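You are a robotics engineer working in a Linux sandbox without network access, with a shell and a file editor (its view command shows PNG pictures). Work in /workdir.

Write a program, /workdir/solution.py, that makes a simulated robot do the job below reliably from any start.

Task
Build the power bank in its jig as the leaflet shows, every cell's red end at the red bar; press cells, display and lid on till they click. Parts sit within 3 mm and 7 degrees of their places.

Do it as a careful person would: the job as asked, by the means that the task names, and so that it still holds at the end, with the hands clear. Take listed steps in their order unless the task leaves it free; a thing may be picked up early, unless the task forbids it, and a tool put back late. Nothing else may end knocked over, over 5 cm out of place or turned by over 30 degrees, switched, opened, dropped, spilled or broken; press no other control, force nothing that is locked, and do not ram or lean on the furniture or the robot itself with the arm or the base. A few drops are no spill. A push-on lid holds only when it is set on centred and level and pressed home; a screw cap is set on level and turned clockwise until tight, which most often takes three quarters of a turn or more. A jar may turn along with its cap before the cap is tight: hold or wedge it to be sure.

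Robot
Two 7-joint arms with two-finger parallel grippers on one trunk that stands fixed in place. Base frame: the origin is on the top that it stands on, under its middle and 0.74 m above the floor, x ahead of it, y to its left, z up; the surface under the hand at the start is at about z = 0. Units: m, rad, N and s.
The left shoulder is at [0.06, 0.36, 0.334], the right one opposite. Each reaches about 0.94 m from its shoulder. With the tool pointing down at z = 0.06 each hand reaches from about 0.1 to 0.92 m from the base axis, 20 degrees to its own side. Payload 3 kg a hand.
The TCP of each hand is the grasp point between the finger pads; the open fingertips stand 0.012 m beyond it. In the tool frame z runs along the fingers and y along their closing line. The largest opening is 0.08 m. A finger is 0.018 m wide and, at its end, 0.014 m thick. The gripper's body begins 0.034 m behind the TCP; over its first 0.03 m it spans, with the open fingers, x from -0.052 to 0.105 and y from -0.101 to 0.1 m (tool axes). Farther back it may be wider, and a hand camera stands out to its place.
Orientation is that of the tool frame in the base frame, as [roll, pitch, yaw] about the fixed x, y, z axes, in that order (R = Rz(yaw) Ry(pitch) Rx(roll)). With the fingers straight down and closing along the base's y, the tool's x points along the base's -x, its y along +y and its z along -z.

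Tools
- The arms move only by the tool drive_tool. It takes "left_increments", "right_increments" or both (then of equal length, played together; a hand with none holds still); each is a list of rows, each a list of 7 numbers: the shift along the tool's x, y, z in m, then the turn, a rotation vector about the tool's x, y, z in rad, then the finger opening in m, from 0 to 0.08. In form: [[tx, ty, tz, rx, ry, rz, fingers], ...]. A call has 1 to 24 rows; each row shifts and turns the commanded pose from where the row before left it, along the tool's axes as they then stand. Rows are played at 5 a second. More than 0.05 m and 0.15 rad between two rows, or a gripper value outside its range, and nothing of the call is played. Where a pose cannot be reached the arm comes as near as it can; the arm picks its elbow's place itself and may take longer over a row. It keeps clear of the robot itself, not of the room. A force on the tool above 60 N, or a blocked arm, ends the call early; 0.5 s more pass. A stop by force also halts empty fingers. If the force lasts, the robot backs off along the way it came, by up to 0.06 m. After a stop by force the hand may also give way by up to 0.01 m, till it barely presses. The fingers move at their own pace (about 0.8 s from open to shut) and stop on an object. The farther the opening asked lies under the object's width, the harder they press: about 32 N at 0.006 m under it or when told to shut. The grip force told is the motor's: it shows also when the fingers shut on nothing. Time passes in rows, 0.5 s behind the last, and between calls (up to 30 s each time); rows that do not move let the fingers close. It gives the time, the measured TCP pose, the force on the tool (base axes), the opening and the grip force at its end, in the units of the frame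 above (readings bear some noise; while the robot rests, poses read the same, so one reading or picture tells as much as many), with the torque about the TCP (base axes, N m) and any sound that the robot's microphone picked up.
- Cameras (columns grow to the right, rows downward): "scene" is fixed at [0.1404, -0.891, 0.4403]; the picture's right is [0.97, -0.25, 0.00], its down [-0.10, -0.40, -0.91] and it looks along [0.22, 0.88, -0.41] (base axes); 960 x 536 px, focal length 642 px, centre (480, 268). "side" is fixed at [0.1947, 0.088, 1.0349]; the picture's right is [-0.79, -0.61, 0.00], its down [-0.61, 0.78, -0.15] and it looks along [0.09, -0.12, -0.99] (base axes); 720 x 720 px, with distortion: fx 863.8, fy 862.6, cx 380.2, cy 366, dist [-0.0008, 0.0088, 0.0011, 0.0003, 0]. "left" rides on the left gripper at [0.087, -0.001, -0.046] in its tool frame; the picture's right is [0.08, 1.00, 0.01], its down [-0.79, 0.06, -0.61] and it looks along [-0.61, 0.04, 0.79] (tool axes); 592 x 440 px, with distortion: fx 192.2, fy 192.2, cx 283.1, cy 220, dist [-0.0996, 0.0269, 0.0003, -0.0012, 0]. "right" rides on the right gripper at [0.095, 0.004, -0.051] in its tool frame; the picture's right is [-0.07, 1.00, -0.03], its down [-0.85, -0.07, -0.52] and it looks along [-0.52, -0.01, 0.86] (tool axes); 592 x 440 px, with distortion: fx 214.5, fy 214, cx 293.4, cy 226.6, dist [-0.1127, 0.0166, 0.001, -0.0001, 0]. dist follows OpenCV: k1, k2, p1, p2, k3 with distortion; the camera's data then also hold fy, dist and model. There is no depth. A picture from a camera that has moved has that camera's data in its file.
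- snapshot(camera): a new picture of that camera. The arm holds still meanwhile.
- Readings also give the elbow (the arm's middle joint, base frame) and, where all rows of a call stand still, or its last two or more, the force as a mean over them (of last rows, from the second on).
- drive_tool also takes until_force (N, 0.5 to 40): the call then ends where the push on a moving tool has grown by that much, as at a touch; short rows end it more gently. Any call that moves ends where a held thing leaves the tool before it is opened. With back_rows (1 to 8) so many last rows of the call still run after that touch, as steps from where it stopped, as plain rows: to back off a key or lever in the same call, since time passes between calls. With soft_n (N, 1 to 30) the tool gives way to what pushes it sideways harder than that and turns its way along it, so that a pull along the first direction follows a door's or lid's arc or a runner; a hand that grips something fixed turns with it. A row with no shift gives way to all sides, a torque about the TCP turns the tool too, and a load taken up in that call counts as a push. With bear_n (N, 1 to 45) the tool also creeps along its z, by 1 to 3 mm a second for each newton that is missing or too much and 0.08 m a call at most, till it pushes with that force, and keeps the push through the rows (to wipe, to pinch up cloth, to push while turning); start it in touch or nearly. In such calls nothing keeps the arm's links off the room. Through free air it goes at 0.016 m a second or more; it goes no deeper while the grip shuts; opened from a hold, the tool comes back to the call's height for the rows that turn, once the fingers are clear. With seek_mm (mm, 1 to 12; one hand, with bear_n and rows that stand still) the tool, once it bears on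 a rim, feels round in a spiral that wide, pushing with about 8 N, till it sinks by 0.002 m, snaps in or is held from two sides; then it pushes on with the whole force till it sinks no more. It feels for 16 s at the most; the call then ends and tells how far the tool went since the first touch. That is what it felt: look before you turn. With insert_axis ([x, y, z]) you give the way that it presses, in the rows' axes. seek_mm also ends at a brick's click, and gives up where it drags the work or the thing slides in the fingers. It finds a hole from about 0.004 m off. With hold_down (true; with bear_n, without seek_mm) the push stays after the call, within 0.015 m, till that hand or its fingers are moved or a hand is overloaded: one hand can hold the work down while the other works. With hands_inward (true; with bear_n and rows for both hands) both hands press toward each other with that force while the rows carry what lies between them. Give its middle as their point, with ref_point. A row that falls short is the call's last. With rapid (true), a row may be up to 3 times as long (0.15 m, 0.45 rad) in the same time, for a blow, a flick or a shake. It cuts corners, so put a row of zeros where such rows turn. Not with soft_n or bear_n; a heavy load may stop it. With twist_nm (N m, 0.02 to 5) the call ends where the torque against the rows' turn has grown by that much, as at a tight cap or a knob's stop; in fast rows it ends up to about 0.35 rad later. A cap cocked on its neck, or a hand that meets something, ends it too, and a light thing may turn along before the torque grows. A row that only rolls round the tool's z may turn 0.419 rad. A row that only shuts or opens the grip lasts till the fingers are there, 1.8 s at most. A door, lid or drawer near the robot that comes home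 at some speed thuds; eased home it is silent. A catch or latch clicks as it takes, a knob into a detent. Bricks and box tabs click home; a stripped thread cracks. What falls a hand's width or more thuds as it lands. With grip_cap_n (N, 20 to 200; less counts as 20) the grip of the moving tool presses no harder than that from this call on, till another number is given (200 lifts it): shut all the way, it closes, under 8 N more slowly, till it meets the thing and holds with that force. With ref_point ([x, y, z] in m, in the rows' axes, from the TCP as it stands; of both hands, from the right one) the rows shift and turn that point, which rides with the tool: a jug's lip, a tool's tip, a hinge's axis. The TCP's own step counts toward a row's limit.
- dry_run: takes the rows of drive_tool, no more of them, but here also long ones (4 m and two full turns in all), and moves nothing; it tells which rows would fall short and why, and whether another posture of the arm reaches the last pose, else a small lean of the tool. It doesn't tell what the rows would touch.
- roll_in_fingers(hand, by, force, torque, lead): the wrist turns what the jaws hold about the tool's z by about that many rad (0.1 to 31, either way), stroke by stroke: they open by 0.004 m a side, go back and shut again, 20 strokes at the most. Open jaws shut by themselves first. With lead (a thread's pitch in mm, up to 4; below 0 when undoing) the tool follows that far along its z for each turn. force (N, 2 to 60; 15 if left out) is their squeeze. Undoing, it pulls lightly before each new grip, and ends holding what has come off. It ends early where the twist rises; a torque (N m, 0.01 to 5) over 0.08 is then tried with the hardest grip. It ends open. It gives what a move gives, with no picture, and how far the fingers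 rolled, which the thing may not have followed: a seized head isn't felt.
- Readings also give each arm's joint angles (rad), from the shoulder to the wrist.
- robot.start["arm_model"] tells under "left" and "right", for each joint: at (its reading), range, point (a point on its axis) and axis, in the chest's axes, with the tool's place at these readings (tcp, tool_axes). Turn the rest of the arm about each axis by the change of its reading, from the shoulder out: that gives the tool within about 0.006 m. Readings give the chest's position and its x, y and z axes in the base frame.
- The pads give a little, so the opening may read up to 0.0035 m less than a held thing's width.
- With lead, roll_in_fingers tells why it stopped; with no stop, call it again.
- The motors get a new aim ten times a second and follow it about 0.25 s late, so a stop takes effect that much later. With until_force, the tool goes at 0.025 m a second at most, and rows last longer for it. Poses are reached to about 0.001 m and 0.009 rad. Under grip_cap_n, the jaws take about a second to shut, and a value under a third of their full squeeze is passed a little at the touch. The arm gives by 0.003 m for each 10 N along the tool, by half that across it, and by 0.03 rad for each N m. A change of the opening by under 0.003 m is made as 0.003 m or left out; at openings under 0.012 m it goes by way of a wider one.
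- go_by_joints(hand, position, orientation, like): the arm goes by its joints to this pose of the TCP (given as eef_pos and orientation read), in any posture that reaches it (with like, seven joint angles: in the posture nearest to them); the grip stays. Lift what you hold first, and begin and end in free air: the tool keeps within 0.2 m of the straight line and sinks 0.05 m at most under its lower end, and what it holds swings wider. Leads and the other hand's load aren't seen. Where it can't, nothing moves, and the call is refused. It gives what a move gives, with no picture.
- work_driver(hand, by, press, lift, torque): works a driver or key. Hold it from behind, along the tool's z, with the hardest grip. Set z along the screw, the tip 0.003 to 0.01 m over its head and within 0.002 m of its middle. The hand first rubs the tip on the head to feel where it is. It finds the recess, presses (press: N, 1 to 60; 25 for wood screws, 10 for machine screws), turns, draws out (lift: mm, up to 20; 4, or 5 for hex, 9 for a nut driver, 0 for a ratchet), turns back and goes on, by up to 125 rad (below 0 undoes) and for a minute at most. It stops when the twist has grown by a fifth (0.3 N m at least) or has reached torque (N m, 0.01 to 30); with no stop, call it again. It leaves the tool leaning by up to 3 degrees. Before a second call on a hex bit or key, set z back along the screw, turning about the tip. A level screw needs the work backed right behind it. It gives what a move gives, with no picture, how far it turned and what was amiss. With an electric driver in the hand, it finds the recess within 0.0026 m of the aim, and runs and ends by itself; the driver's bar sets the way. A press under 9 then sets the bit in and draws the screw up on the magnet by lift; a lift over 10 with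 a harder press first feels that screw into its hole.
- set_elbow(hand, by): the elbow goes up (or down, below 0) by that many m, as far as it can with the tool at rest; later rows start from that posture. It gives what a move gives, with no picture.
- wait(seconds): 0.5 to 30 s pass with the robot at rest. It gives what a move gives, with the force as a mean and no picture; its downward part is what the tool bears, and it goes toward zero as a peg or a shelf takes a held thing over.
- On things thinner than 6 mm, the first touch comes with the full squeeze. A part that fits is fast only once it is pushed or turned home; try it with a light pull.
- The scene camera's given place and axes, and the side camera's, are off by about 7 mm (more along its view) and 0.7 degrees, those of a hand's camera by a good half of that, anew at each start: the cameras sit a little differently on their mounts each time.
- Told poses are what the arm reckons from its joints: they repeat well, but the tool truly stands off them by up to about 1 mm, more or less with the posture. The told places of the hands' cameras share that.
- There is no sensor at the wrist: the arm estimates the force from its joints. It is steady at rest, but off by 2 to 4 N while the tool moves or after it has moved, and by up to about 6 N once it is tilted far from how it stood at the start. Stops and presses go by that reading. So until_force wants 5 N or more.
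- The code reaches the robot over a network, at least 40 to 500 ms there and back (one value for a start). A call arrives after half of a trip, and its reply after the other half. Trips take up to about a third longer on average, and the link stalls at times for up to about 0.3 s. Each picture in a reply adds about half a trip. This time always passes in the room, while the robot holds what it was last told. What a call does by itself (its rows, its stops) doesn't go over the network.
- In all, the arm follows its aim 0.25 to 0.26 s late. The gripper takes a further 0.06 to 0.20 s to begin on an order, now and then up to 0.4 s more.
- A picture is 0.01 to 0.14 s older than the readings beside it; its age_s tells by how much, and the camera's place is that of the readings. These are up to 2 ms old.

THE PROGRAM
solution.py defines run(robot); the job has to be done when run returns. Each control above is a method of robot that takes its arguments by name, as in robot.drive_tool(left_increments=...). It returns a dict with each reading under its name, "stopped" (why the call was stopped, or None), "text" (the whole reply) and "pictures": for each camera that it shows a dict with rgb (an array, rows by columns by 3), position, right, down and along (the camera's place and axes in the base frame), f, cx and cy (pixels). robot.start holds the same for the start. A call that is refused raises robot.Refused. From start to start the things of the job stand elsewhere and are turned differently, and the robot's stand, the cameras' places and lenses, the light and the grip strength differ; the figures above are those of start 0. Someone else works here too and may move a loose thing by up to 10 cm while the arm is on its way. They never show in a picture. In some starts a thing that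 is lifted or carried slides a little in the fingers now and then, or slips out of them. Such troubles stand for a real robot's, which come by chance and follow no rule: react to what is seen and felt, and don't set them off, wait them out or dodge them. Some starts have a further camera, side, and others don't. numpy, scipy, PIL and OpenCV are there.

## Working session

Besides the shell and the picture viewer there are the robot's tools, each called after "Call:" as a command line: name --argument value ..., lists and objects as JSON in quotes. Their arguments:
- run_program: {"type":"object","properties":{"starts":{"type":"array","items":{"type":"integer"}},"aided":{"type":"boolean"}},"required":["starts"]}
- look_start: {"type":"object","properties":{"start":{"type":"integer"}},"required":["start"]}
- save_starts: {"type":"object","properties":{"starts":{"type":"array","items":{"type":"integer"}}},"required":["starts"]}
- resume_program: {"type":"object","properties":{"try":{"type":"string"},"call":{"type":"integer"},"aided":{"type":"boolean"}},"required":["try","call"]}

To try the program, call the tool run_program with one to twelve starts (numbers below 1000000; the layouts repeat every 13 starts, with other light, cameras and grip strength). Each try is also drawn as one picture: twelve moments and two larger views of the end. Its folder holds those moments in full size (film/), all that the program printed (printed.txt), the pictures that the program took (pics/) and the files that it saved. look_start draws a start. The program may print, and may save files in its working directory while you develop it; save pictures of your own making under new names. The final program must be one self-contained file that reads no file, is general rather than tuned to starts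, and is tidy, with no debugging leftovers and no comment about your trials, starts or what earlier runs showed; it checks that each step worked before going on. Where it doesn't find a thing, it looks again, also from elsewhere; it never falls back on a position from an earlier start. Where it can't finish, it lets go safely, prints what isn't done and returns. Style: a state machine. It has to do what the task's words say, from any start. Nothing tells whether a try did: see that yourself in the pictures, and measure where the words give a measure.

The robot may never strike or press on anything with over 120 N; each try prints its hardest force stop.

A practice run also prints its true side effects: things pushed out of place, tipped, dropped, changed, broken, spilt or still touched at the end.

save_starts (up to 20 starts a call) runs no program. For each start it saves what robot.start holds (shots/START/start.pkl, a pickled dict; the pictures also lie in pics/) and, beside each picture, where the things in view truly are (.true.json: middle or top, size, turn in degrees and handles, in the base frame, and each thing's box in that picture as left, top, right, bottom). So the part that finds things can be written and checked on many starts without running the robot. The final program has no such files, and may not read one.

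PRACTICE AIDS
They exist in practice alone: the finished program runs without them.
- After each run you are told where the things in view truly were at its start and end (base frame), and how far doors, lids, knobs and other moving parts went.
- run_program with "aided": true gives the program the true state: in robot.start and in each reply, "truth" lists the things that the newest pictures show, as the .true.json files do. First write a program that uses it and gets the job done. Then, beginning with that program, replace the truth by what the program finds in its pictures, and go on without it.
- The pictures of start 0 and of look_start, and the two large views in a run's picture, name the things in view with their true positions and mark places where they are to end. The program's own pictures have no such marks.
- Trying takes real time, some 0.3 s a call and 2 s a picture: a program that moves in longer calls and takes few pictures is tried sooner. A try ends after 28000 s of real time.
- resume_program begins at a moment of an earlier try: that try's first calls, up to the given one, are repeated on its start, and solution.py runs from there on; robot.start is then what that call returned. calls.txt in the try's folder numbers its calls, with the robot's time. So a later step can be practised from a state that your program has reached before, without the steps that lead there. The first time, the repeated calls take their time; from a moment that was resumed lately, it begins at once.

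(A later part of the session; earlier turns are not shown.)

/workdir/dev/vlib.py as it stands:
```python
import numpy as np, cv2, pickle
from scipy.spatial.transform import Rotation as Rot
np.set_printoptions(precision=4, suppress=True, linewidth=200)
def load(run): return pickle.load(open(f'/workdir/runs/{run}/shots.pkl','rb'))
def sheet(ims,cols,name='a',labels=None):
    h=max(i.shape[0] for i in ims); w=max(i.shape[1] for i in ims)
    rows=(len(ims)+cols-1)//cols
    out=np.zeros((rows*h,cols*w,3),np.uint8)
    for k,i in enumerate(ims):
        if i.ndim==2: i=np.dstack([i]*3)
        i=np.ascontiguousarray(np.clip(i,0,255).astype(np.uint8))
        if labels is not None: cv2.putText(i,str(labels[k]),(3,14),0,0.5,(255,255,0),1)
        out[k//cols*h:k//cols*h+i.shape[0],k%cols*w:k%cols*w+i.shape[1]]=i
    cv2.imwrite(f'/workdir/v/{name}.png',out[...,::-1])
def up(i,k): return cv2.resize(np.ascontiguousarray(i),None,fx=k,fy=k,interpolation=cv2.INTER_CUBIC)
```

View /workdir/v/a.png

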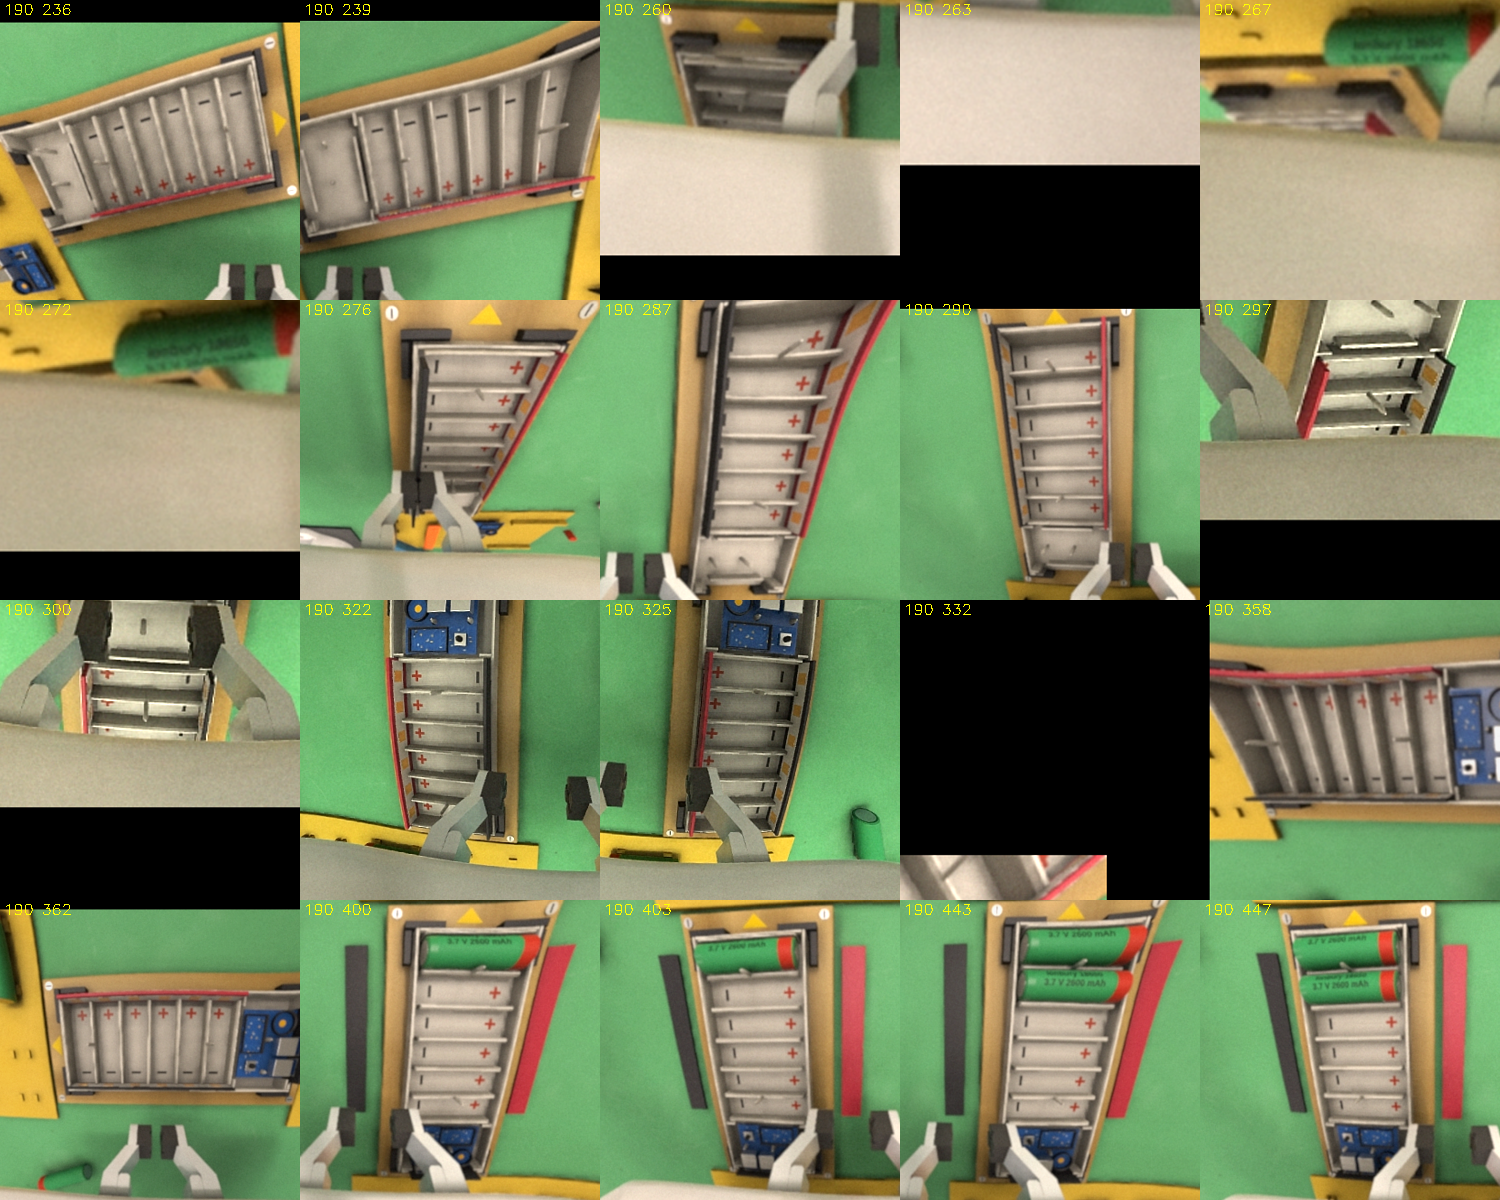

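```bash
cd /workdir; cat src/b_shapes.py
```

```text
# ------------------------------------------------------------------------------- the parts' shapes
# Sizes of the kit at scale 1. The true scale is measured along with the cameras.

WORK_PLACE = 915.0                          # its width along the bench; not scaled
LEAFLET = (212.0, 306.0, np.radians(60))    # half width, length up the sheet, slope; not scaled
JIG_PLATE = (113.5, 54.4, 8.0)              # half length, half width, height
JIG_SCREW = (107.75, 48.8, 3.25)            # x, y, radius
JIG_END_STOP = (94.2, 100.2, 18.5, 44.4)    # x from, to, y from, to
JIG_SIDE_STOP = (74.5, 94.2, 38.5, 44.4)
JIG_STOP_HEIGHT = 6.6
JIG_MARK = -103.8                           # x of the yellow triangle
SHELL = (93.4, 37.8, 12.0, 1.8, 2.0)        # half length, half width, height, wall, floor
SHELL_SIGN = (23.85, 4.0, 1.0)              # y, half length and half width of the + and - strokes
LEDGE = (48.7, 83.5, 1.0, 21.8, 8.8)        # both x, half width, half length, height
PITCH = 22.1                                # from cell to cell
BAYS_X = -24.05                             # the middle of the six bays
RIB = (1.5, 32.3, 13.0)                     # half width, half length, height
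BAR = (66.9, 1.15, 17.0)
CONTACTS = (66.0, 4.1, 14.3)                # half length, z from, to
PAD = (4.0, 5.6, 12.8)                      # half width, z from, to
BOARD = (19.8, 25.8, 1.6)
SOCKET = (5.4, 19.3, -17.0, -1.1, 6.5, 8.2) # x from, to, both y, half width, top
LAMP_AT = (10.4, 16.4)
DISPLAY_AT = (-11.05, 7.9)
SWITCH_AT = (-11.05, -16.0)
SWITCH = (4.0, 4.6, 10.0)                   # half width, top, top of the stem
BOARD_HOLE = (1.3, 3.95, -21.5, 1.95)       # x, both y, radius
DIODE = (2.6, 1.8)                          # radius, top
PLATE = (1.15, 29.1, 20.1)
PORT = (7.2, 7.7, 15.7)                     # half width, z from, to
CELL = (9.1, 32.4, 22.5, 30.9)              # radius, half length, both edges of the red band
STRAP = (55.4, 8.85, 2.4)
STRAP_HOLE = (44.2, 2.03)
BUTTON = (5.4, 13.4, 0.5)                   # radius, height, bevel
REFLECTOR = (7.4, 10.0, 6.6)                # radius, height, radius of its bright top
DISPLAY = (6.92, 12.87, 10.0, 5.68, 11.5)   # half width, half length, height, the same of the screen
LID = (93.4, 37.8, 13.3)
HANDLE = (-45.1, 42.5, 6.8, 21.0, 28.4)     # x from, to, half width, z from, to
LID_WINDOW = (55.55, 7.85, 6.4, 11.85)
LID_LENS = (77.0, 16.3, 7.1)
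LID_HOLE = (55.5, -16.0, 6.3)

WHITE, BLACK, RED, BLUE, GREEN, YELLOW, WOOD, TOP = range(8)


def rounded(radius, count=3):
    """Half sizes of so many rectangles that fill a circle."""
    angles = (np.arange(count) + 0.5) * np.pi / 2 / count
    return radius * np.c_[np.sin(angles), np.cos(angles)]


class Shape:
    """Boxes that fill a part, and points on the edges by which it is seen.

    An edge point has the normal of its face, the way out of the face and the face's colour.
    A rim point shows only where the edge is part of the outline.
    A mark is a point that has, or has not, a colour that tells which way round the part is.
    """

    def __init__(self, spacing, glints=False):
        self.spacing = self.usual_spacing = spacing
        self.glints = glints    # how large a glinting part looks depends on the light
        self.edges, self.flanks, self.marks, self.solids = [], [], [], []

    def solid(self, a, b):
        self.solids.append((np.minimum(a, b), np.maximum(a, b)))

    def post(self, radius, height, count=3):
        for x, y in rounded(radius, count):
            self.solid((-x, -y, 0), (x, y, height))

    def spread(self, a, b):
        a, b = np.array(a, float), np.array(b, float)
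        count = max(1, round(np.linalg.norm(b - a) / self.spacing))
        return a + np.outer((np.arange(count) + 0.7) / (count + 0.4), b - a)

    def line(self, a, b, normal, out, colour, rim=False):
        self.edges += [np.r_[p, normal, out, colour, rim] for p in self.spread(a, b)]

    def patch(self, a, b, colour, normal=Z, rim=False):
        middle, half = np.add(a, b) / 2, np.abs(np.subtract(b, a)) / 2
        for out in (X, -X, Y, -Y, Z, -Z):
            if out @ normal == 0:
                along = np.cross(normal, out) * half
                self.line(middle + out * half - along, middle + out * half + along, normal, out, colour, rim)

    def box(self, a, b, colour):
        self.solid(a, b)
        middle, half = np.add(a, b) / 2, np.abs(np.subtract(b, a)) / 2
        for normal in (X, -X, Y, -Y, Z, -Z):
            centre, span = middle + normal * half, half * (normal == 0)
            self.patch(centre - span, centre + span, colour, normal, rim=True)

    def spokes(self, radius, axis):
        turns = np.linspace(0, 2 * np.pi, max(12, 4 * round(1.6 * radius / self.spacing)), endpoint=False)
        return np.outer(np.cos(turns), X) + np.outer(np.sin(turns), np.cross(axis, X))

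    def disc(self, centre, radius, colour, normal=Z, rim=False, hole=False):
        for spoke in self.spokes(radius, normal):
            self.edges.append(np.r_[centre + radius * spoke, normal, -spoke if hole else spoke, colour, rim])

    def girdle(self, centre, radius, out, colour, rim=False):
        for spoke in self.spokes(radius, out):
            self.edges.append(np.r_[centre + radius * spoke, spoke, out, colour, rim])

    def flank(self, a, b, radius, colour):
        self.flanks += [np.r_[p, unit(np.subtract(b, a)), radius, colour] for p in self.spread(a, b)]

    def mark(self, a, b, normal, colour, has=1):
        self.marks += [np.r_[p, normal, colour, has] for p in self.spread(a, b)]

    def done(self):
        self.marks = np.array(self.marks).reshape(-1, 8)
        self.edges = np.array(self.edges).reshape(-1, 11)
        self.flanks = np.array(self.flanks).reshape(-1, 8)
        self.solids = np.array(self.solids, float)
        self.low, self.high = self.solids[:, 0].min(0), self.solids[:, 1].max(0)
        self.middle, self.size = (self.low + self.high) / 2, self.high - self.low
        return self

    def seen_from(self, eye):
        """Points, tangents, ways out and colours of the edges that face an eye."""
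        point, normal, out = self.edges[:, :3], self.edges[:, 3:6], self.edges[:, 6:9]
        colour, rim = self.edges[:, 9], self.edges[:, 10] > 0
        sight = unit(eye - point)
        shows = np.where(rim, (dot(normal, sight) > 0) & (dot(out, sight) <= 0), dot(normal, sight) > 0.3)
        found = [(point[shows], np.cross(normal, out)[shows], (out + normal * rim[:, None])[shows], colour[shows])]
        centre, axis, radius = self.flanks[:, :3], self.flanks[:, 3:6], self.flanks[:, 6:7]
        toward = eye - centre - dot(eye - centre, axis)[:, None] * axis
        lean = np.minimum(radius / np.linalg.norm(toward, axis=1, keepdims=True), 1)
        for side in (1, -1):
            spoke = unit(toward) * lean + side * np.cross(axis, unit(toward)) * np.sqrt(1 - lean ** 2)
            found.append((centre + radius * spoke, axis, spoke, self.flanks[:, 7]))
        point, tangent, out, colour = (np.concatenate(part) for part in zip(*found))
        return point, tangent, out, colour.astype(int)


def leaflet_shape():
    """The origin is the middle of the sheet's lower edge, and y runs up the sheet."""
    s = Shape(8.0)
    x, y, _ = LEAFLET
    s.solid((-x, 0, -4), (x, y, 0))
    s.solid((-0.6 * x, 0, -150), (0.6 * x, y, 0))
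    s.patch((-x, 0, 0), (x, y, 0), WHITE)
    return s.done()


def trunk_shape():
    """The post between the arms, in base axes."""
    s = Shape(0)
    s.post(58, 12)
    s.post(53, 80)
    s.solid((-110, -30, 80), (102, 30, 128))
    s.solid((-200, -25, 128), (45, 25, 300))
    return s.done()


def foot_shape():
    s = Shape(0)
    s.post(82, 60, 8)
    s.post(76, 300, 8)
    s.solid((-155, -96, 0), (5, 96, 35))
    s.solid((-155, -70, 0), (0, 70, 100))
    return s.done()


def neighbours_shape():
    """The wall and the work places next door. The origin is where the row of leaflets meets the bench's right end."""
    s = Shape(0)
    s.solid((-1500, 180, 0), (900, 900, 1200))
    for x, y, height in ((35, -900, 100), (0, -160, 180), (0, -115, 300), (120, -900, 300)):
        s.solid((x, y, 0), (900, 400, height))
    s.solid((-1500, -340, 0), (-WORK_PLACE - 20, 0, 30))
    s.solid((-1500, -40, 0), (-WORK_PLACE - 75, 400, 300))
    return s.done()


def jig_shape():
    """The origin is the middle of the plate's top."""
    s = Shape(4.0)
    x, y, height = JIG_PLATE
    s.solid((-x, -y, -height), (x, y, 0))
    for sx, sy in itertools.product((1, -1), repeat=2):
        s.disc(np.array([sx * JIG_SCREW[0], sy * JIG_SCREW[1], 0.3]), JIG_SCREW[2], WHITE)
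        top, flip = JIG_STOP_HEIGHT, np.array([sx, sy, 1])
        x0, x1, y0, y1 = JIG_END_STOP
        s.solid(flip * (x0, y0, 0), flip * (x1, y1, top))
        s.line(flip * (x1, y0, top), flip * (x1, y1, top), Z, sx * X, BLACK, rim=True)
        s.line(flip * (x1, y0, 0), flip * (x1, y1, 0), sx * X, -Z, BLACK, rim=True)
        s.line(flip * (x0, y0, 0), flip * (x0, JIG_SIDE_STOP[2], 0), -sx * X, -Z, BLACK, rim=True)
        x0, x1, y0, y1 = JIG_SIDE_STOP
        s.solid(flip * (x0, y0, 0), flip * (x1, y1, top))
        s.line(flip * (x0, y1, top), flip * (x1, y1, top), Z, sy * Y, BLACK, rim=True)
        s.line(flip * (x0, y1, 0), flip * (x1, y1, 0), sy * Y, -Z, BLACK, rim=True)
        s.line(flip * (x0, y0, 0), flip * (x1, y0, 0), -sy * Y, -Z, BLACK, rim=True)
    for side in (1, -1):
        s.line((-x, side * y, 0), (x, side * y, 0), Z, side * Y, RED, rim=True)
        s.mark(side * JIG_MARK * X, side * JIG_MARK * X, Z, YELLOW, has=side)
    return s.done()


def bay_x(index):
    return BAYS_X + (index - 2.5) * PITCH


def shell_shape():
    s = Shape(3.0)
    x, y, height, wall, floor = SHELL
    s.solid((-x, -y, 0), (x, y, floor))
    s.solid((-x, -y, 0), (wall - x, y, height))
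    s.line((-x, -y, height), (-x, y, height), Z, -X, WHITE)
    for side in (1, -1):
        s.solid((-x, side * (y - wall), 0), (x, side * y, height))
        s.solid((x - 7, side * 25, 0), (x, side * y, height + 1))
        s.line((-x, side * y, height), (x, side * y, height), Z, side * Y, WHITE)
        s.line((x, side * 25, height), (x, side * y, height), Z, X, WHITE)
    for rib in range(7):
        s.solid((bay_x(rib - 0.5) - RIB[0], -RIB[1], 0), (bay_x(rib - 0.5) + RIB[0], RIB[1], RIB[2]))
    for rib in (1, 5):
        s.solid((bay_x(rib - 0.5) - 1.5, -1.5, 0), (bay_x(rib - 0.5) + 1.5, 1.5, 22.7))
    for ledge in LEDGE[:2]:
        s.solid((ledge - LEDGE[2], -LEDGE[3], 0), (ledge + LEDGE[2], LEDGE[3], LEDGE[4]))
    at, long, short = SHELL_SIGN
    for bay in map(bay_x, range(6)):
        s.patch((bay - long, -at - short, floor), (bay + long, -at + short, floor), BLACK)
        for arm, across in ((X, Y), (-X, Y), (Y, X), (-Y, X)):
            middle = np.array([bay, at, floor])
            s.line(middle + long * arm, middle + long * arm, Z, arm, RED)
            for out in (across, -across):
                s.line(middle + 0.65 * long * arm + short * out, middle + 0.65 * long * arm + short * out, Z, out, RED)
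    return s.done()


def bar_shape(colour, back):
    """The contacts are on the face opposite to back."""
    s = Shape(3.0)
    x, y, height = BAR
    s.solid((-x, -y, 0), (x, y, height))
    s.patch((-x, back * y, 0), (x, back * y, height), colour, back * Y, rim=True)
    s.line((-x, back * y, height), (x, back * y, height), Z, back * Y, colour, rim=True)
    s.line((-x, -back * y, height), (x, -back * y, height), Z, -back * Y, colour, rim=True)
    for side in (1, -1):
        s.mark((-40, side * y, height / 2), (40, side * y, height / 2), side * Y, colour, has=side * back)
    s.spacing = 0.8
    for end in (1, -1):
        s.line((end * x, -0.6 * y, height), (end * x, 0.6 * y, height), Z, end * X, colour, rim=True)
        s.patch((end * x, -y, 0), (end * x, y, height), colour, end * X, rim=True)
    return s.done()


def board_shape():
    s = Shape(2.0)
    x, y, top = BOARD
    s.box((-x, -y, 0), (x, y, top), BLUE)
    for at in SOCKET[2:4]:
        s.solid((SOCKET[0], at - SOCKET[4], top), (SOCKET[1], at + SOCKET[4], SOCKET[5]))
        s.patch((SOCKET[0], at - SOCKET[4], SOCKET[5]), (SOCKET[1], at + SOCKET[4], SOCKET[5]), WHITE, rim=True)
    for at in BOARD_HOLE[1:3]:
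        s.disc(np.array([BOARD_HOLE[0], at, top]), BOARD_HOLE[3], BLUE, rim=True, hole=True)
    s.disc(np.r_[LAMP_AT, DIODE[1]], DIODE[0], YELLOW)
    low, high = np.subtract(SWITCH_AT, SWITCH[0]), np.add(SWITCH_AT, SWITCH[0])
    s.solid(np.r_[low, top], np.r_[high, SWITCH[1]])
    s.solid(np.r_[low + 2, top], np.r_[high - 2, SWITCH[2]])
    s.patch(np.r_[low, SWITCH[1]], np.r_[high, SWITCH[1]], WHITE, rim=True)
    return s.done()


def plate_shape():
    s = Shape(2.0)
    s.box((-PLATE[0], -PLATE[1], 0), PLATE, BLACK)
    for face, end in itertools.product((1, -1), repeat=2):
        s.mark((face * PLATE[0], 9 * end, 10), (face * PLATE[0], 23 * end, 10), face * X, BLACK, has=end)
    return s.done()


def cell_shape():
    """The origin is the cell's middle."""
    s = Shape(3.0)
    radius, end, band, band_end = CELL
    for x, z in rounded(radius):
        s.solid((-x, -end, -z), (x, end, z))
    s.flank((2 - end) * Y, (band - 1) * Y, radius, GREEN)
    s.girdle(-end * Y, radius - 0.3, -Y, GREEN, rim=True)
    s.spacing = 1.4
    s.flank((band + 1) * Y, (end - 2) * Y, radius, RED)
    s.girdle(band * Y, radius, -Y, RED)
    s.girdle(band_end * Y, radius, Y, RED)
    return s.done()


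def strap_shape():
    s = Shape(2.5)
    s.box((-STRAP[0], -STRAP[1], 0), STRAP, RED)
    for side in (1, -1):
        s.disc(np.array([side * STRAP_HOLE[0], 0, STRAP[2]]), STRAP_HOLE[1], RED, hole=True)
    return s.done()


def button_shape():
    s = Shape(1.2)
    radius, height, bevel = BUTTON
    s.post(radius, height)
    s.flank(0.5 * Z, (height - 0.5) * Z, radius, RED)
    for centre, out, rim in (((height - bevel / 2) * Z, Z, radius - bevel / 2), (0 * Z, -Z, radius)):
        s.disc(centre, rim, RED, out, rim=True)
        s.girdle(centre, rim, out, RED, rim=True)
    return s.done()


def reflector_shape():
    s = Shape(1.0, glints=True)
    radius, height, lens = REFLECTOR
    s.post(radius, height)
    s.disc(height * Z, lens, WHITE)
    return s.done()


def display_shape():
    s = Shape(1.2, glints=True)
    x, y, height, screen_x, screen_y = DISPLAY
    s.solid((-x, -y, 0), (x, y, height))
    s.patch((-screen_x, -screen_y, height), (screen_x, screen_y, height), BLACK)
    for side in (1, -1):
        s.mark((side * (x - 0.6), -y + 2, height), (side * (x - 0.6), y - 2, height), Z, WHITE)
    return s.done()


def lid_shape():
    s = Shape(3.0)
    x, y, top = LID
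    s.box((-x, -y, 0), (x, y, top), BLUE)
    s.solid((HANDLE[0], -HANDLE[2], top), (HANDLE[1], HANDLE[2], HANDLE[4]))
    s.patch((HANDLE[0], -HANDLE[2], HANDLE[4]), (HANDLE[1], HANDLE[2], HANDLE[4]), BLACK, rim=True)
    s.spacing = 1.5
    middle, half = np.array(LID_WINDOW[:2]), np.array(LID_WINDOW[2:])
    s.patch(np.r_[middle - half, top], np.r_[middle + half, top], BLACK)
    s.disc(np.r_[LID_LENS[:2], top], LID_LENS[2], WHITE)
    s.disc(np.r_[LID_HOLE[:2], top], LID_HOLE[2], BLUE, rim=True, hole=True)
    return s.done()


def fallen_bar_shape(colour, back):
    s = Shape(3.0)
    s.box((-BAR[0], -BAR[1], 0), BAR, colour)
    face = -back * BAR[1]
    s.patch((-CONTACTS[0], face, CONTACTS[1]), (CONTACTS[0], face, CONTACTS[2]), WHITE, -back * Y)
    for at in (np.arange(6) - 2.5) * PITCH:
        for side in (1, -1):
            s.line((at + side * PAD[0], face, PAD[1]), (at + side * PAD[0], face, PAD[2]), -back * Y, side * X, YELLOW)
    s.marks = list(bar_shape(colour, back).marks)
    return s.done()


def fallen_plate_shape():
    s = Shape(2.0)
    s.box((-PLATE[0], -PLATE[1], 0), PLATE, BLACK)
    for face, at in itertools.product((1, -1), SOCKET[2:4]):
        s.patch((face * PLATE[0], at - PORT[0], PORT[1]), (face * PLATE[0], at + PORT[0], PORT[2]), WHITE, face * X)
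    s.marks = list(plate_shape().marks)
    return s.done()


def fallen_reflector_shape():
    """Its sides mirror what is round them, so it looks slimmer than it is."""
    s = Shape(1.0)
    radius, height, lens = REFLECTOR
    s.post(0.85 * radius, height)
    s.disc(height * Z, lens, WHITE)
    s.flank(Z, (height - 1) * Z, 0.85 * radius, WHITE)
    s.girdle(0 * Z, radius, -Z, WHITE)
    s.girdle(height * Z, radius, Z, WHITE, rim=True)
    return s.done()


def fallen_display_shape():
    s = Shape(1.2)
    x, y, height, screen_x, screen_y = DISPLAY
    s.box((-x, -y, 0), (x, y, height), WHITE)
    s.patch((-screen_x, -screen_y, height), (screen_x, screen_y, height), BLACK)
    s.mark((0, -8, height), (0, 8, height), Z, WHITE, has=-1)
    s.mark((0, -8, 0), (0, 8, 0), -Z, WHITE)
    return s.done()


SHAPES = {"leaflet": leaflet_shape(), "trunk": trunk_shape(), "foot": foot_shape(),
          "neighbours": neighbours_shape(), "jig": jig_shape(), "shell": shell_shape(),
          "red bar": bar_shape(RED, 1), "black bar": bar_shape(BLACK, -1),
          "board": board_shape(), "port plate": plate_shape(), "cell": cell_shape(), "strap": strap_shape(),
          "button": button_shape(), "reflector": reflector_shape(), "display": display_shape(), "lid": lid_shape()}
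# The parts that can fall over, with the edges that show from any side.
FALLEN_SHAPES = {"red bar": fallen_bar_shape(RED, 1), "black bar": fallen_bar_shape(BLACK, -1),
                 "port plate": fallen_plate_shape(), "button": button_shape(),
                 "reflector": fallen_reflector_shape(), "display": fallen_display_shape()}
ROUND = ("button", "reflector")
```

```bash
cd /workdir/dev; python - <<'E'
import cv2,glob,numpy as np
from vlib import sheet
ims=[];L=[]
for p in (218,236,239,276,287,290,297,312,381):
    f=glob.glob(f'/workdir/runs/048_start190/pics/{p:03d}_*.png')[0]
    ims.append(cv2.imread(f)[...,::-1].copy()); L.append(str(p))
sheet(ims,3,labels=L)
E
```

```text
(no output)
```

View /workdir/v/a.png

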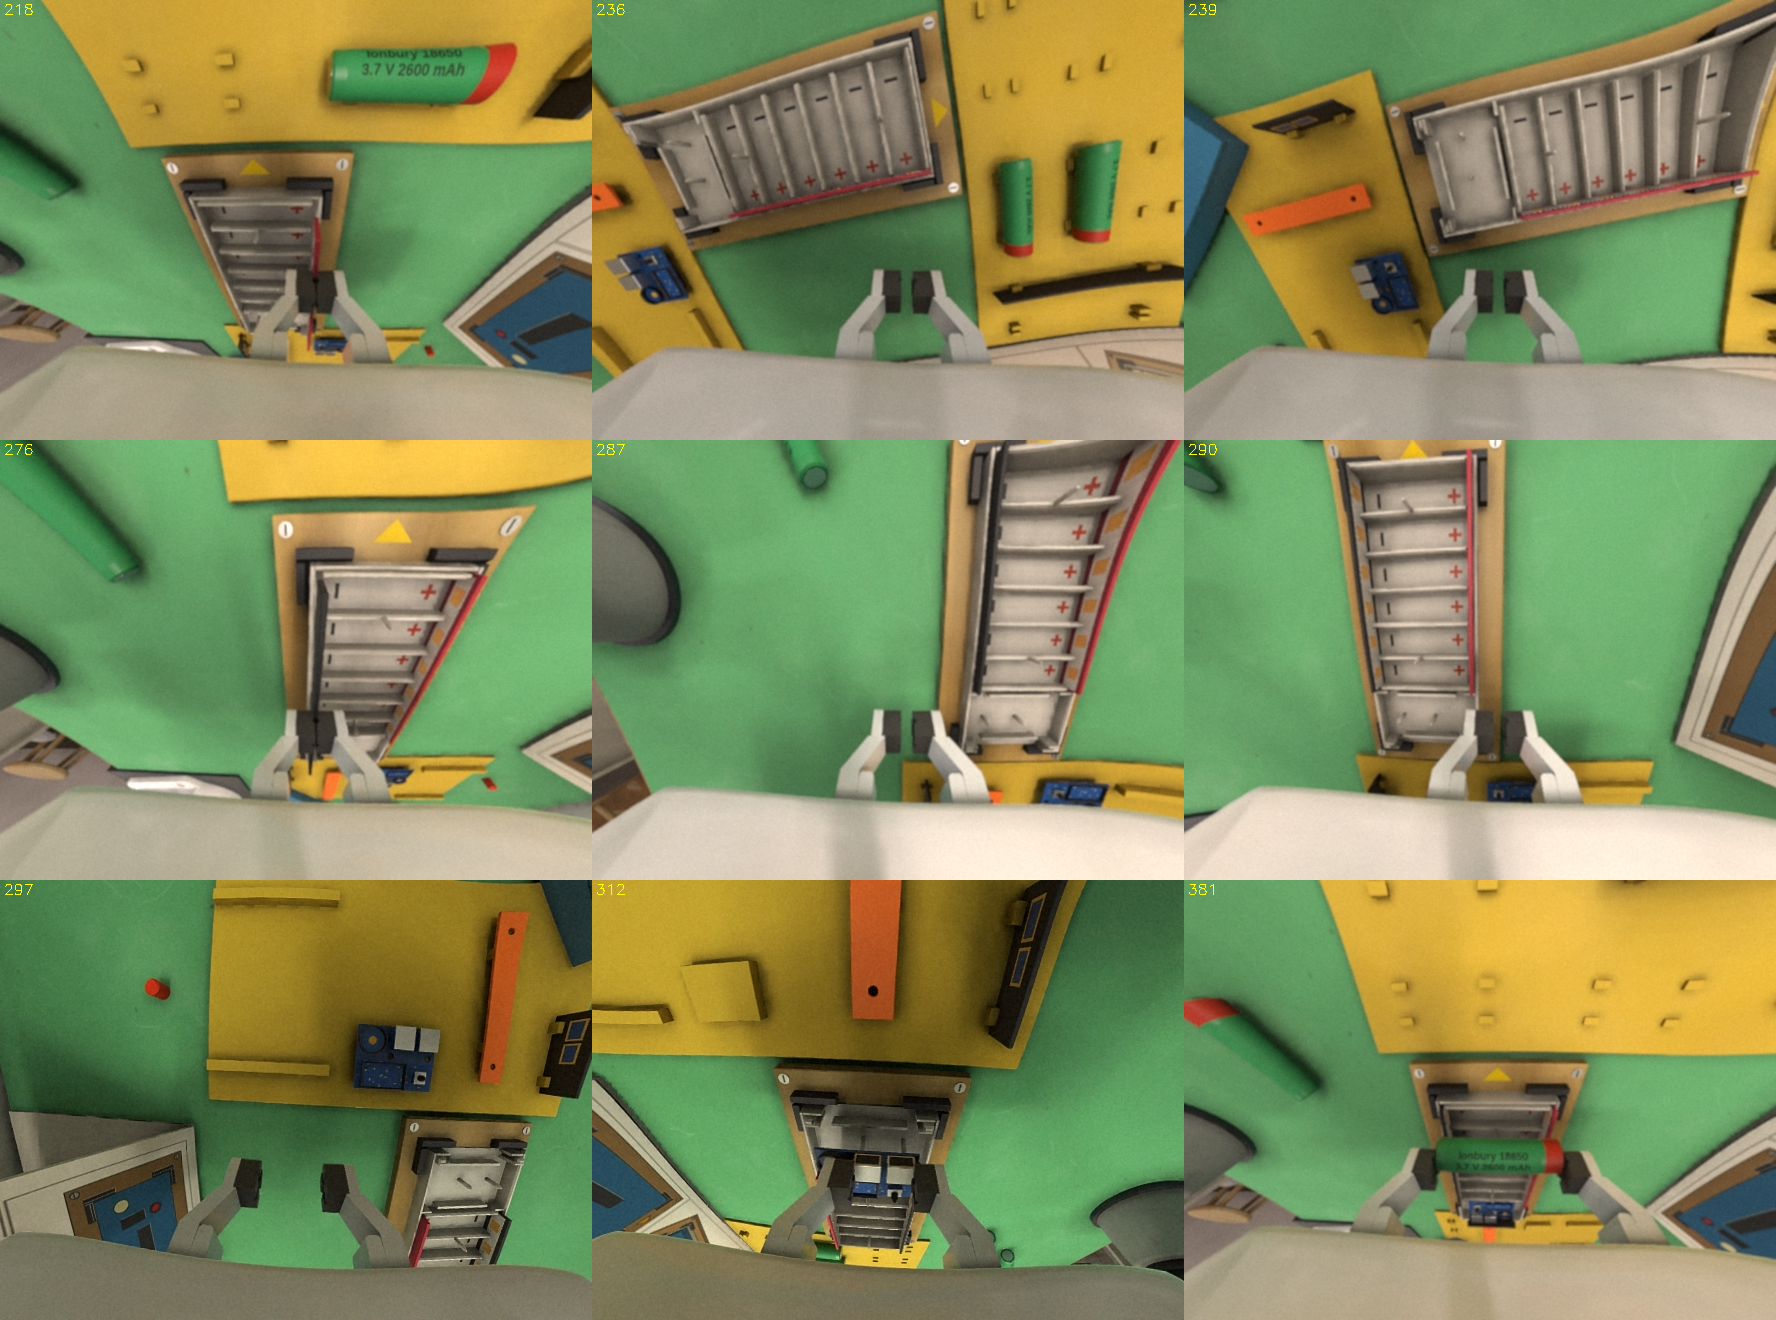

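```bash
cd /workdir; sed -n 1,130p src/f_bench.py; cat src/e_arm.py
```

```text
# ----------------------------------------------------------------------------------------- the bench

KIT = {"lid": 1, "shell": 1, "board": 1, "strap": 1, "cell": 6, "red bar": 1, "black bar": 1, "port plate": 1,
       "display": 1, "reflector": 1, "button": 1}
AMPLE = 9.5     # clearance beyond which more doesn't matter
STRIKES = 4     # after so many doubts a thing that seems to lie at some place is no longer believed in


def skin(boxes, spacing):
    """Points on the faces of boxes."""
    points = []
    for low, high in boxes:
        lines = [np.linspace(a, b, int(np.ceil((b - a) / spacing)) + 1) for a, b in zip(low, high)]
        grid = np.stack(np.meshgrid(*lines), -1).reshape(-1, 3)
        points.append(grid[((grid == low) | (grid == high)).any(1)])
    return np.concatenate(points)


FINGER_SKIN = np.r_[skin(finger_boxes(2)[:2], 2.7), skin(finger_boxes(2)[2:], 5)]
HAND_BOXES = np.array([((-26, -103, -65), (26, 103, -33)), ((-34, -105, -140), (34, 105, -65)),
                       ((-52, -28, -80), (0, 28, -34)), ((0, -12, -95), (80, 12, -50)), ((66, -23, -75), (114, 23, -31)),
                       ((-48, -48, -170), (48, 48, -105)), ((-65, -65, -300), (65, 65, -170))])
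HAND_SKIN = skin(HAND_BOXES, 14)


def hand_points(gap):
    return np.r_[FINGER_SKIN + np.outer(np.sign(FINGER_SKIN[:, 1]), Y) * (gap / 2 - 1), HAND_SKIN]


def hand_at(tool, gap, margin=5):
    """A hand as a thing for the other one to keep off."""
    s = Shape(0)
    for low, high in np.r_[finger_boxes(gap), HAND_BOXES + margin * np.array([[-1], [1]])]:
        s.solid(low, high)
    return Thing("hand", tool, 1, s.done())


class Bench:
    """What is known of the bench: fixtures to keep off, the jig, loose parts and those that are built in."""

    def __init__(self, arms):
        self.level, self.scale, self.jig = -4.0, 1.0, None
        self.fixtures = [Thing("trunk", np.eye(4), 1)] + [Thing("foot", pose(arm.shoulder * (1, 1, 0)), 1) for arm in arms]
        self.loose, self.built = [], []
        self.plan = None    # the last plan of the whole bench
        self.doubted = []   # things that a close look or the fingers didn't bear out, once for each doubt
        self.earlier = []   # pictures of the jig after the last step: what they show there is no lost part

    @property
    def parts(self):
        return ([self.jig] if self.jig else []) + self.built + self.loose

    def clearance(self, points, without=None, hands=()):
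        columns = np.ascontiguousarray(points.T)
        low, high = columns.min(1), columns.max(1)
        least = min(AMPLE, low[2] - self.level)
        for thing in (*self.fixtures, *(without.besides(self.parts) if without else self.parts), *hands):
            corners, margin = thing.corners(), max(least, 0)
            start, end = corners.min(0) - margin, corners.max(0) + margin
            if (end > low).all() and (start < high).all():
                near = ((columns > start[:, None]) & (columns < end[:, None])).all(0)
                least = thing.distances(points[near]).min(initial=least) if near.any() else least
        return least

    def find_fixtures(self, plan):
        """The leaflet stands at the back, and the bench ends square to it."""
        pattern, yaws = PATTERNS["leaflet"]
        for at, yaw, _ in plan.matches(pattern, 1, yaws, 0.45):
            if at[0] > 330 and abs(at[1]) < 330:
                leaflet = Thing("leaflet", pose((*at[:2], self.level + 2), yaw * Z) @ pose(turn=LEAFLET[2] * X), 1)
                fit(leaflet, plan.views, stiffness((10, 10, 3), (1e-4, 1e-4, 0.03)), reaches=(10, 6, 3))
                row = leaflet.pose @ pose(turn=-LEAFLET[2] * X)
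                along = carry(inverse(row), plan.bare_spots(1))[:, 0]
                counts, ends = np.histogram(along, np.arange(300, 900, 5))
                end = ends[1 + np.argmax(np.cumsum(counts - 0.15 * counts.max()))]
                self.fixtures[3:] = [leaflet, Thing("neighbours", row @ pose(end * X), 1)]
                return
        raise Setback("the leaflet isn't in sight")

    def blank_known(self, plan, things):
        leaflet, neighbours = self.fixtures[3:]
        plan.erase(leaflet.place([(side * x, y, 0) for side in (1, -1) for x, y in ((216, -12), (260, 700))]))
        plan.erase(neighbours.place([(x, y, 0) for x in (-8, 900) for y in (-900, 900)]))
        plan.erase(neighbours.place([(x, y, 0) for x in (-WORK_PLACE, -2000) for y in (-900, 900)]), (WHITE, BLACK, BLUE))
        for post in self.fixtures[:3]:
            plan.erase(post.place(np.c_[circle(80), np.zeros(12)]))
        for side in itertools.product((1, -1), repeat=2) if self.jig else ():
            corner = [(x * side[0], y * side[1], 0) for x, y in ((96, 44), (96, 55), (114, 55), (114, 36), (100, 36))]
            plan.erase(self.jig.place(corner), (WHITE,))
        for thing in things:
            plan.erase(thing.corners(1))

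    def find_jig(self, plan):
        self.blank_known(plan, ())
        for jig, share in sightings("jig", plan, (0.93, 0.97, 1.01, 1.05, 1.09), self.level, tries=3)[:1]:
            if share > 0.4:
                self.jig = jig
                self.measure()

    def measure(self):
        self.scale = self.jig.scale
        self.level = self.jig.pose[2, 3] - self.scale * JIG_PLATE[2]

    def rested(self, thing):
        """The thing's pose, no lower than the bench top."""
        return raised(thing.pose, max(0, self.level - thing.place(skin(thing.shape.solids, 1e3))[:, 2].min()))

    def missing(self, kind):
        return KIT[kind] - sum(thing.kind == kind for thing in self.parts)

    def credit(self, thing, views):
        """How well the pictures bear out a newly found thing; 0 if it can't be there or too little of it shows."""
        leaflet, neighbours = self.fixtures[3:5]
        strikes = sum(old.kind == thing.kind and np.linalg.norm(old.middle - thing.middle) < 12
                      and old.upright == thing.upright for old in self.doubted)
        own = thing.kind == "cell" or neighbours.local(thing.middle)[0] > -WORK_PLACE
        printed = leaflet.distances(thing.middle[None])[0] < 6
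        solids = thing.shape.solids
        points, core = thing.place(skin(solids, 4)), thing.place(skin((solids + solids.mean(1, keepdims=True)) / 2, 4))
        gaps, depths = (np.min([other.distances(at) for other in self.parts + self.fixtures[:3]], axis=0) for at in (points, core))
        foot = points[:, 2].min() - self.level
        rests = -4 < foot and (foot < 17 or gaps.min() < 4) and max(np.mean(gaps < -0.5), np.mean(depths < -0.5)) < 0.15
        near = nearest_views(views, thing.middle)
        share, count = agreement(thing, near, self.parts)
        shows = count > 0.4 * agreement(thing, near)[1] and likeness(thing, near, self.parts) > -0.3
        new = self.jig.distances(points).min() > 25 or agreement(thing, self.earlier, self.parts)[0] < 0.55 * share
        return share * (strikes < STRIKES and own and not printed and rests and shows and new)



# ------------------------------------------------------------------------------------------ the arms

DOWN = pose(turn=np.pi * Y)     # fingers down, camera toward the robot
TIP = 12.0                      # from the TCP to the fingertips
WIDEST = 80.0
WRIST_MIDDLE, WRIST_RANGE = 0.785, 2.86
WRIST_BACK, WRIST_ASIDE = 207.0, 88.0
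ROOMY = 218.0                   # from the shoulder to the wrist
PLAIN_POSTURE = np.array([0.3, -0.7, 0, 2.7, 0, 1.14, 0])
TOUCH = 6.0                     # N
WARY = 200.0                    # how far round a bump a hand goes by feel


def tool_pose(at, yaw=0.0, pitch=0.0):
    return pose(at, yaw * Z) @ DOWN @ pose(turn=pitch * Y)


def backed(tool, by):
    return tool @ pose(-by * Z)


class Setback(Exception):
    """Something didn't go as planned; the step is taken up again from a fresh look."""


class Arm:
    def __init__(self, robot, name):
        start = robot.start
        chest = pose(1000 * np.array(start["chest position"]))
        chest[:3, :3] = np.array(start["chest axes"]).T
        self.robot, self.name, self.rig = robot, name, Rig(start["arm_model"][name], chest)
        self.clicked = False
        self.read(start)
        self.aim, self.opening = self.told, min(self.gap, WIDEST)
        self.shoulder = self.rig.chain(self.joints)[1][1]
        self.side = np.sign(self.shoulder[1])
        self.looks, self.bumps = 0, []
        self.view(start["pictures"][name])

    def read(self, reply):
        def reading(key):
            return np.array(reply[f"{self.name}_{key}"], float)

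        self.told = pose(1000 * reading("eef_pos"), Rotation.from_euler("xyz", reading("orientation")).as_rotvec())
        self.joints, self.force, self.gap = reading("joint angles"), reading("wrist_force"), 1000 * reading("finger_gap")
        self.text = reply.get("text", "")
        self.stopped = reply.get("stopped") or ("out of reach" if "out of reach" in self.text else None)
        self.clicked |= any(sound in str(reply.get("heard")) for sound in ("snap", "click"))

    @property
    def pose(self):
        return self.rig.true_pose(self.told, self.joints)

    @property
    def bumped(self):
        return any(words in str(self.stopped) for words in ("the force on the tool", "something outside"))

    def grips(self, width):
        return max(0.3, width - 4) < self.gap < width + 1

    @property
    def twisted(self):
        elbow_axis = self.rig.chain(self.joints)[0][3]
        return np.abs(self.joints[[0, 2, 4]]).max() > 1.6 or abs(elbow_axis[2]) > 0.45

    def tool_at(self, joints):
        return self.rig.chain(joints)[2] @ inverse(self.rig.chain(self.joints)[2]) @ self.told

    def back_to_plain(self, step):
        """Postures, at most a step apart, that lead from this one to the plain one."""
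        return np.linspace(self.joints, PLAIN_POSTURE, int(np.abs(self.joints - PLAIN_POSTURE).max() / step) + 3)

    def take_postures(self, postures):
        """Goes through the postures. Tells whether the robot took them all."""
        for joints in postures:
            tool = self.tool_at(joints)
            try:
                self.read(self.robot.go_by_joints(hand=self.name, position=(tool[:3, 3] / 1000).tolist(), like=joints.tolist(),
                                                  orientation=Rotation.from_matrix(tool[:3, :3]).as_euler("xyz").tolist()))
            except self.robot.Refused:
                return False
            self.aim = self.told
            if self.stopped:
                raise Setback(f"the {self.name} arm was stopped: {self.stopped}")
        return True

    def view(self, picture):
        """The camera's place is told more finely than the tool's, so the offset between the two is averaged."""
        view = View(picture, self.rig, self.joints, self.gap)
        self.looks += 1
        self.rig.camera = nudged(self.rig.camera, difference(inverse(self.told) @ view.told, self.rig.camera) / self.looks)
        return view

    def look(self):
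        return self.view(self.robot.snapshot(camera=self.name)["pictures"][self.name])

    def eye_at(self, place, yaw, pitch, distance=0):
        """The tool pose from which the camera faces a place at this distance."""
        camera = tool_pose((0, 0, 0), yaw, pitch) @ self.rig.camera
        return tool_pose(place - carry(camera, distance * Z), yaw, pitch)

    def sees(self, tool, place):
        """Whether the camera has a place well inside its picture and above the fingers."""
        right, down, along = carry(inverse(tool @ self.rig.camera), place)
        return abs(right) < along and -0.8 * along < down < 0.25 * along

    def easy_yaw(self, at):
        """The yaw at which the wrist is in the middle of its range."""
        return heading(at - self.shoulder) - self.side * WRIST_MIDDLE

    def coordinates(self, tool):
        """A tool pose as place, lean and the yaw to which the wrist has to be wound."""
        lean = turn_between(-Z, tool[:3, 2])
        easy = self.easy_yaw(tool[:3, 3])
        return np.r_[tool[:3, 3], lean, easy + wrapped(heading(-(pose(turn=-lean) @ tool)[:3, 0]) - easy)]

    def span(self, tool):
        """How far the wrist is from the shoulder with the elbow at the top."""
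        x, y, z = (backed(tool, WRIST_BACK)[:3, 3] - self.shoulder) @ tool[:3, :3]
        return np.hypot(np.hypot(x, y) - WRIST_ASIDE, z)

    def cramp(self, tools):
        """How much too near the wrist comes to the shoulder at these poses, so that the elbow has to swing aside."""
        return max(0, *(ROOMY - self.span(tool) for tool in tools))

    def cramped(self, tool):
        """Whether that is so at a pose or on the way out of it."""
        return self.cramp([tool, backed(tool, max(0, 70 - tool[2, 3]))]) > 0

    def strain(self, tool):
        """How awkward a pose is for the arm; over 1 it is out of the question."""
        wound = abs(self.coordinates(tool)[6] - self.easy_yaw(tool[:3, 3])) / (WRIST_RANGE - 0.25)
        return max(wound, abs(self.span(tool) - 445) / 260, (50 - self.side * tool[1, 3]) / 320) ** 3

    def between(self, start, stops, stride, turn=0.14):
        """Poses that lead from start through the stops, at most stride and turn apart."""
        poses = []
        for a, b in itertools.pairwise(map(self.coordinates, [start, *stops])):
            way = b - a
            count = max(np.linalg.norm(way[:3]) / stride, (np.linalg.norm(way[3:6]) + abs(way[6])) / turn)
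            for at in np.linspace(a, b, int(np.ceil(count - 1e-6)) + 1)[1:]:
                poses.append(pose(at[:3], at[3:6]) @ tool_pose((0, 0, 0), at[6]))
        return poses

    def rows(self, poses):
        """The rows that lead through the poses, rounded as the robot rounds them, and where they end."""
        rows, aim = [], self.aim
        for target in poses:
            row = np.r_[difference(inverse(aim) @ target, np.eye(4)), self.opening]
            rows.append((row / (1000, 1000, 1000, 1, 1, 1, 1000)).round(4).tolist())
            aim = aim @ pose(1000 * np.array(rows[-1][:3]), rows[-1][3:6])
        return {f"{self.name}_increments": rows}, aim

    def reaches(self, *stops):
        poses = self.between(self.aim, stops, 900, 2.0) or [self.aim]
        return not any("fall short" in key for key in self.robot.dry_run(**self.rows(poses[:24])[0]))

    def feel(self, *stops, stride=45, opening=None, rest=0, **options):
        """Drives through the stops and rests for so many rows. Returns why it was stopped, if it was."""
        if opening is not None:
            self.opening = float(np.clip(opening, 0, WIDEST))
        poses = self.between(self.aim, stops, stride)
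        poses += [stops[-1] if stops else self.aim] * max(rest, not poses)
        for first in range(0, len(poses), 24):
            rows, self.aim = self.rows(poses[first:first + 24])
            self.read(self.robot.drive_tool(**rows, **options))
            if "on the row's line" in self.text:
                way = unit(poses[-1][:3, 3] - poses[0][:3, 3])
                self.aim = pose(way * dot(way, difference(self.pose, self.aim)[:3])) @ self.aim
            elif self.stopped:
                self.aim = self.pose
            if self.stopped:
                break
        return self.stopped

    def drive(self, *stops, **options):
        if self.feel(*stops, **options):
            raise Setback(f"the {self.name} arm was stopped: {self.stopped}")

    def travel(self, *stops, **options):
        """Drives through free air; slowly and by feel where the hand has met something before."""
        if any(np.linalg.norm(stop[:3, 3] - bump) < WARY for stop in stops for bump in self.bumps):
            options["until_force"] = 2 * TOUCH
        try:
            self.drive(*stops, **options)
        finally:
            if self.bumped:
                self.bumps.append(self.pose[:3, 3])

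    def home_in(self, target, points, tolerance, tries=4):
        """Comes down on a pose till these points of the tool are within tolerance of their places, seen from above.

        The arm leaves out tiny steps, so each try starts with a hop.
        """
        for _ in range(tries):
            self.drive(nudged(target, np.array([0, 0, 5, 0, 0, 0.025])), raised(target, 2.5), target, rest=1)
            off = np.linalg.norm((carry(self.pose, points) - carry(target, points))[:, :2], axis=1).max()
            self.aim = nudged(self.aim, difference(self.pose, target) * (1 if off > 0.8 else 0.5))
            if off < tolerance:
                return
        if off > 2:
            raise Setback(f"the {self.name} arm doesn't get to its place")
```

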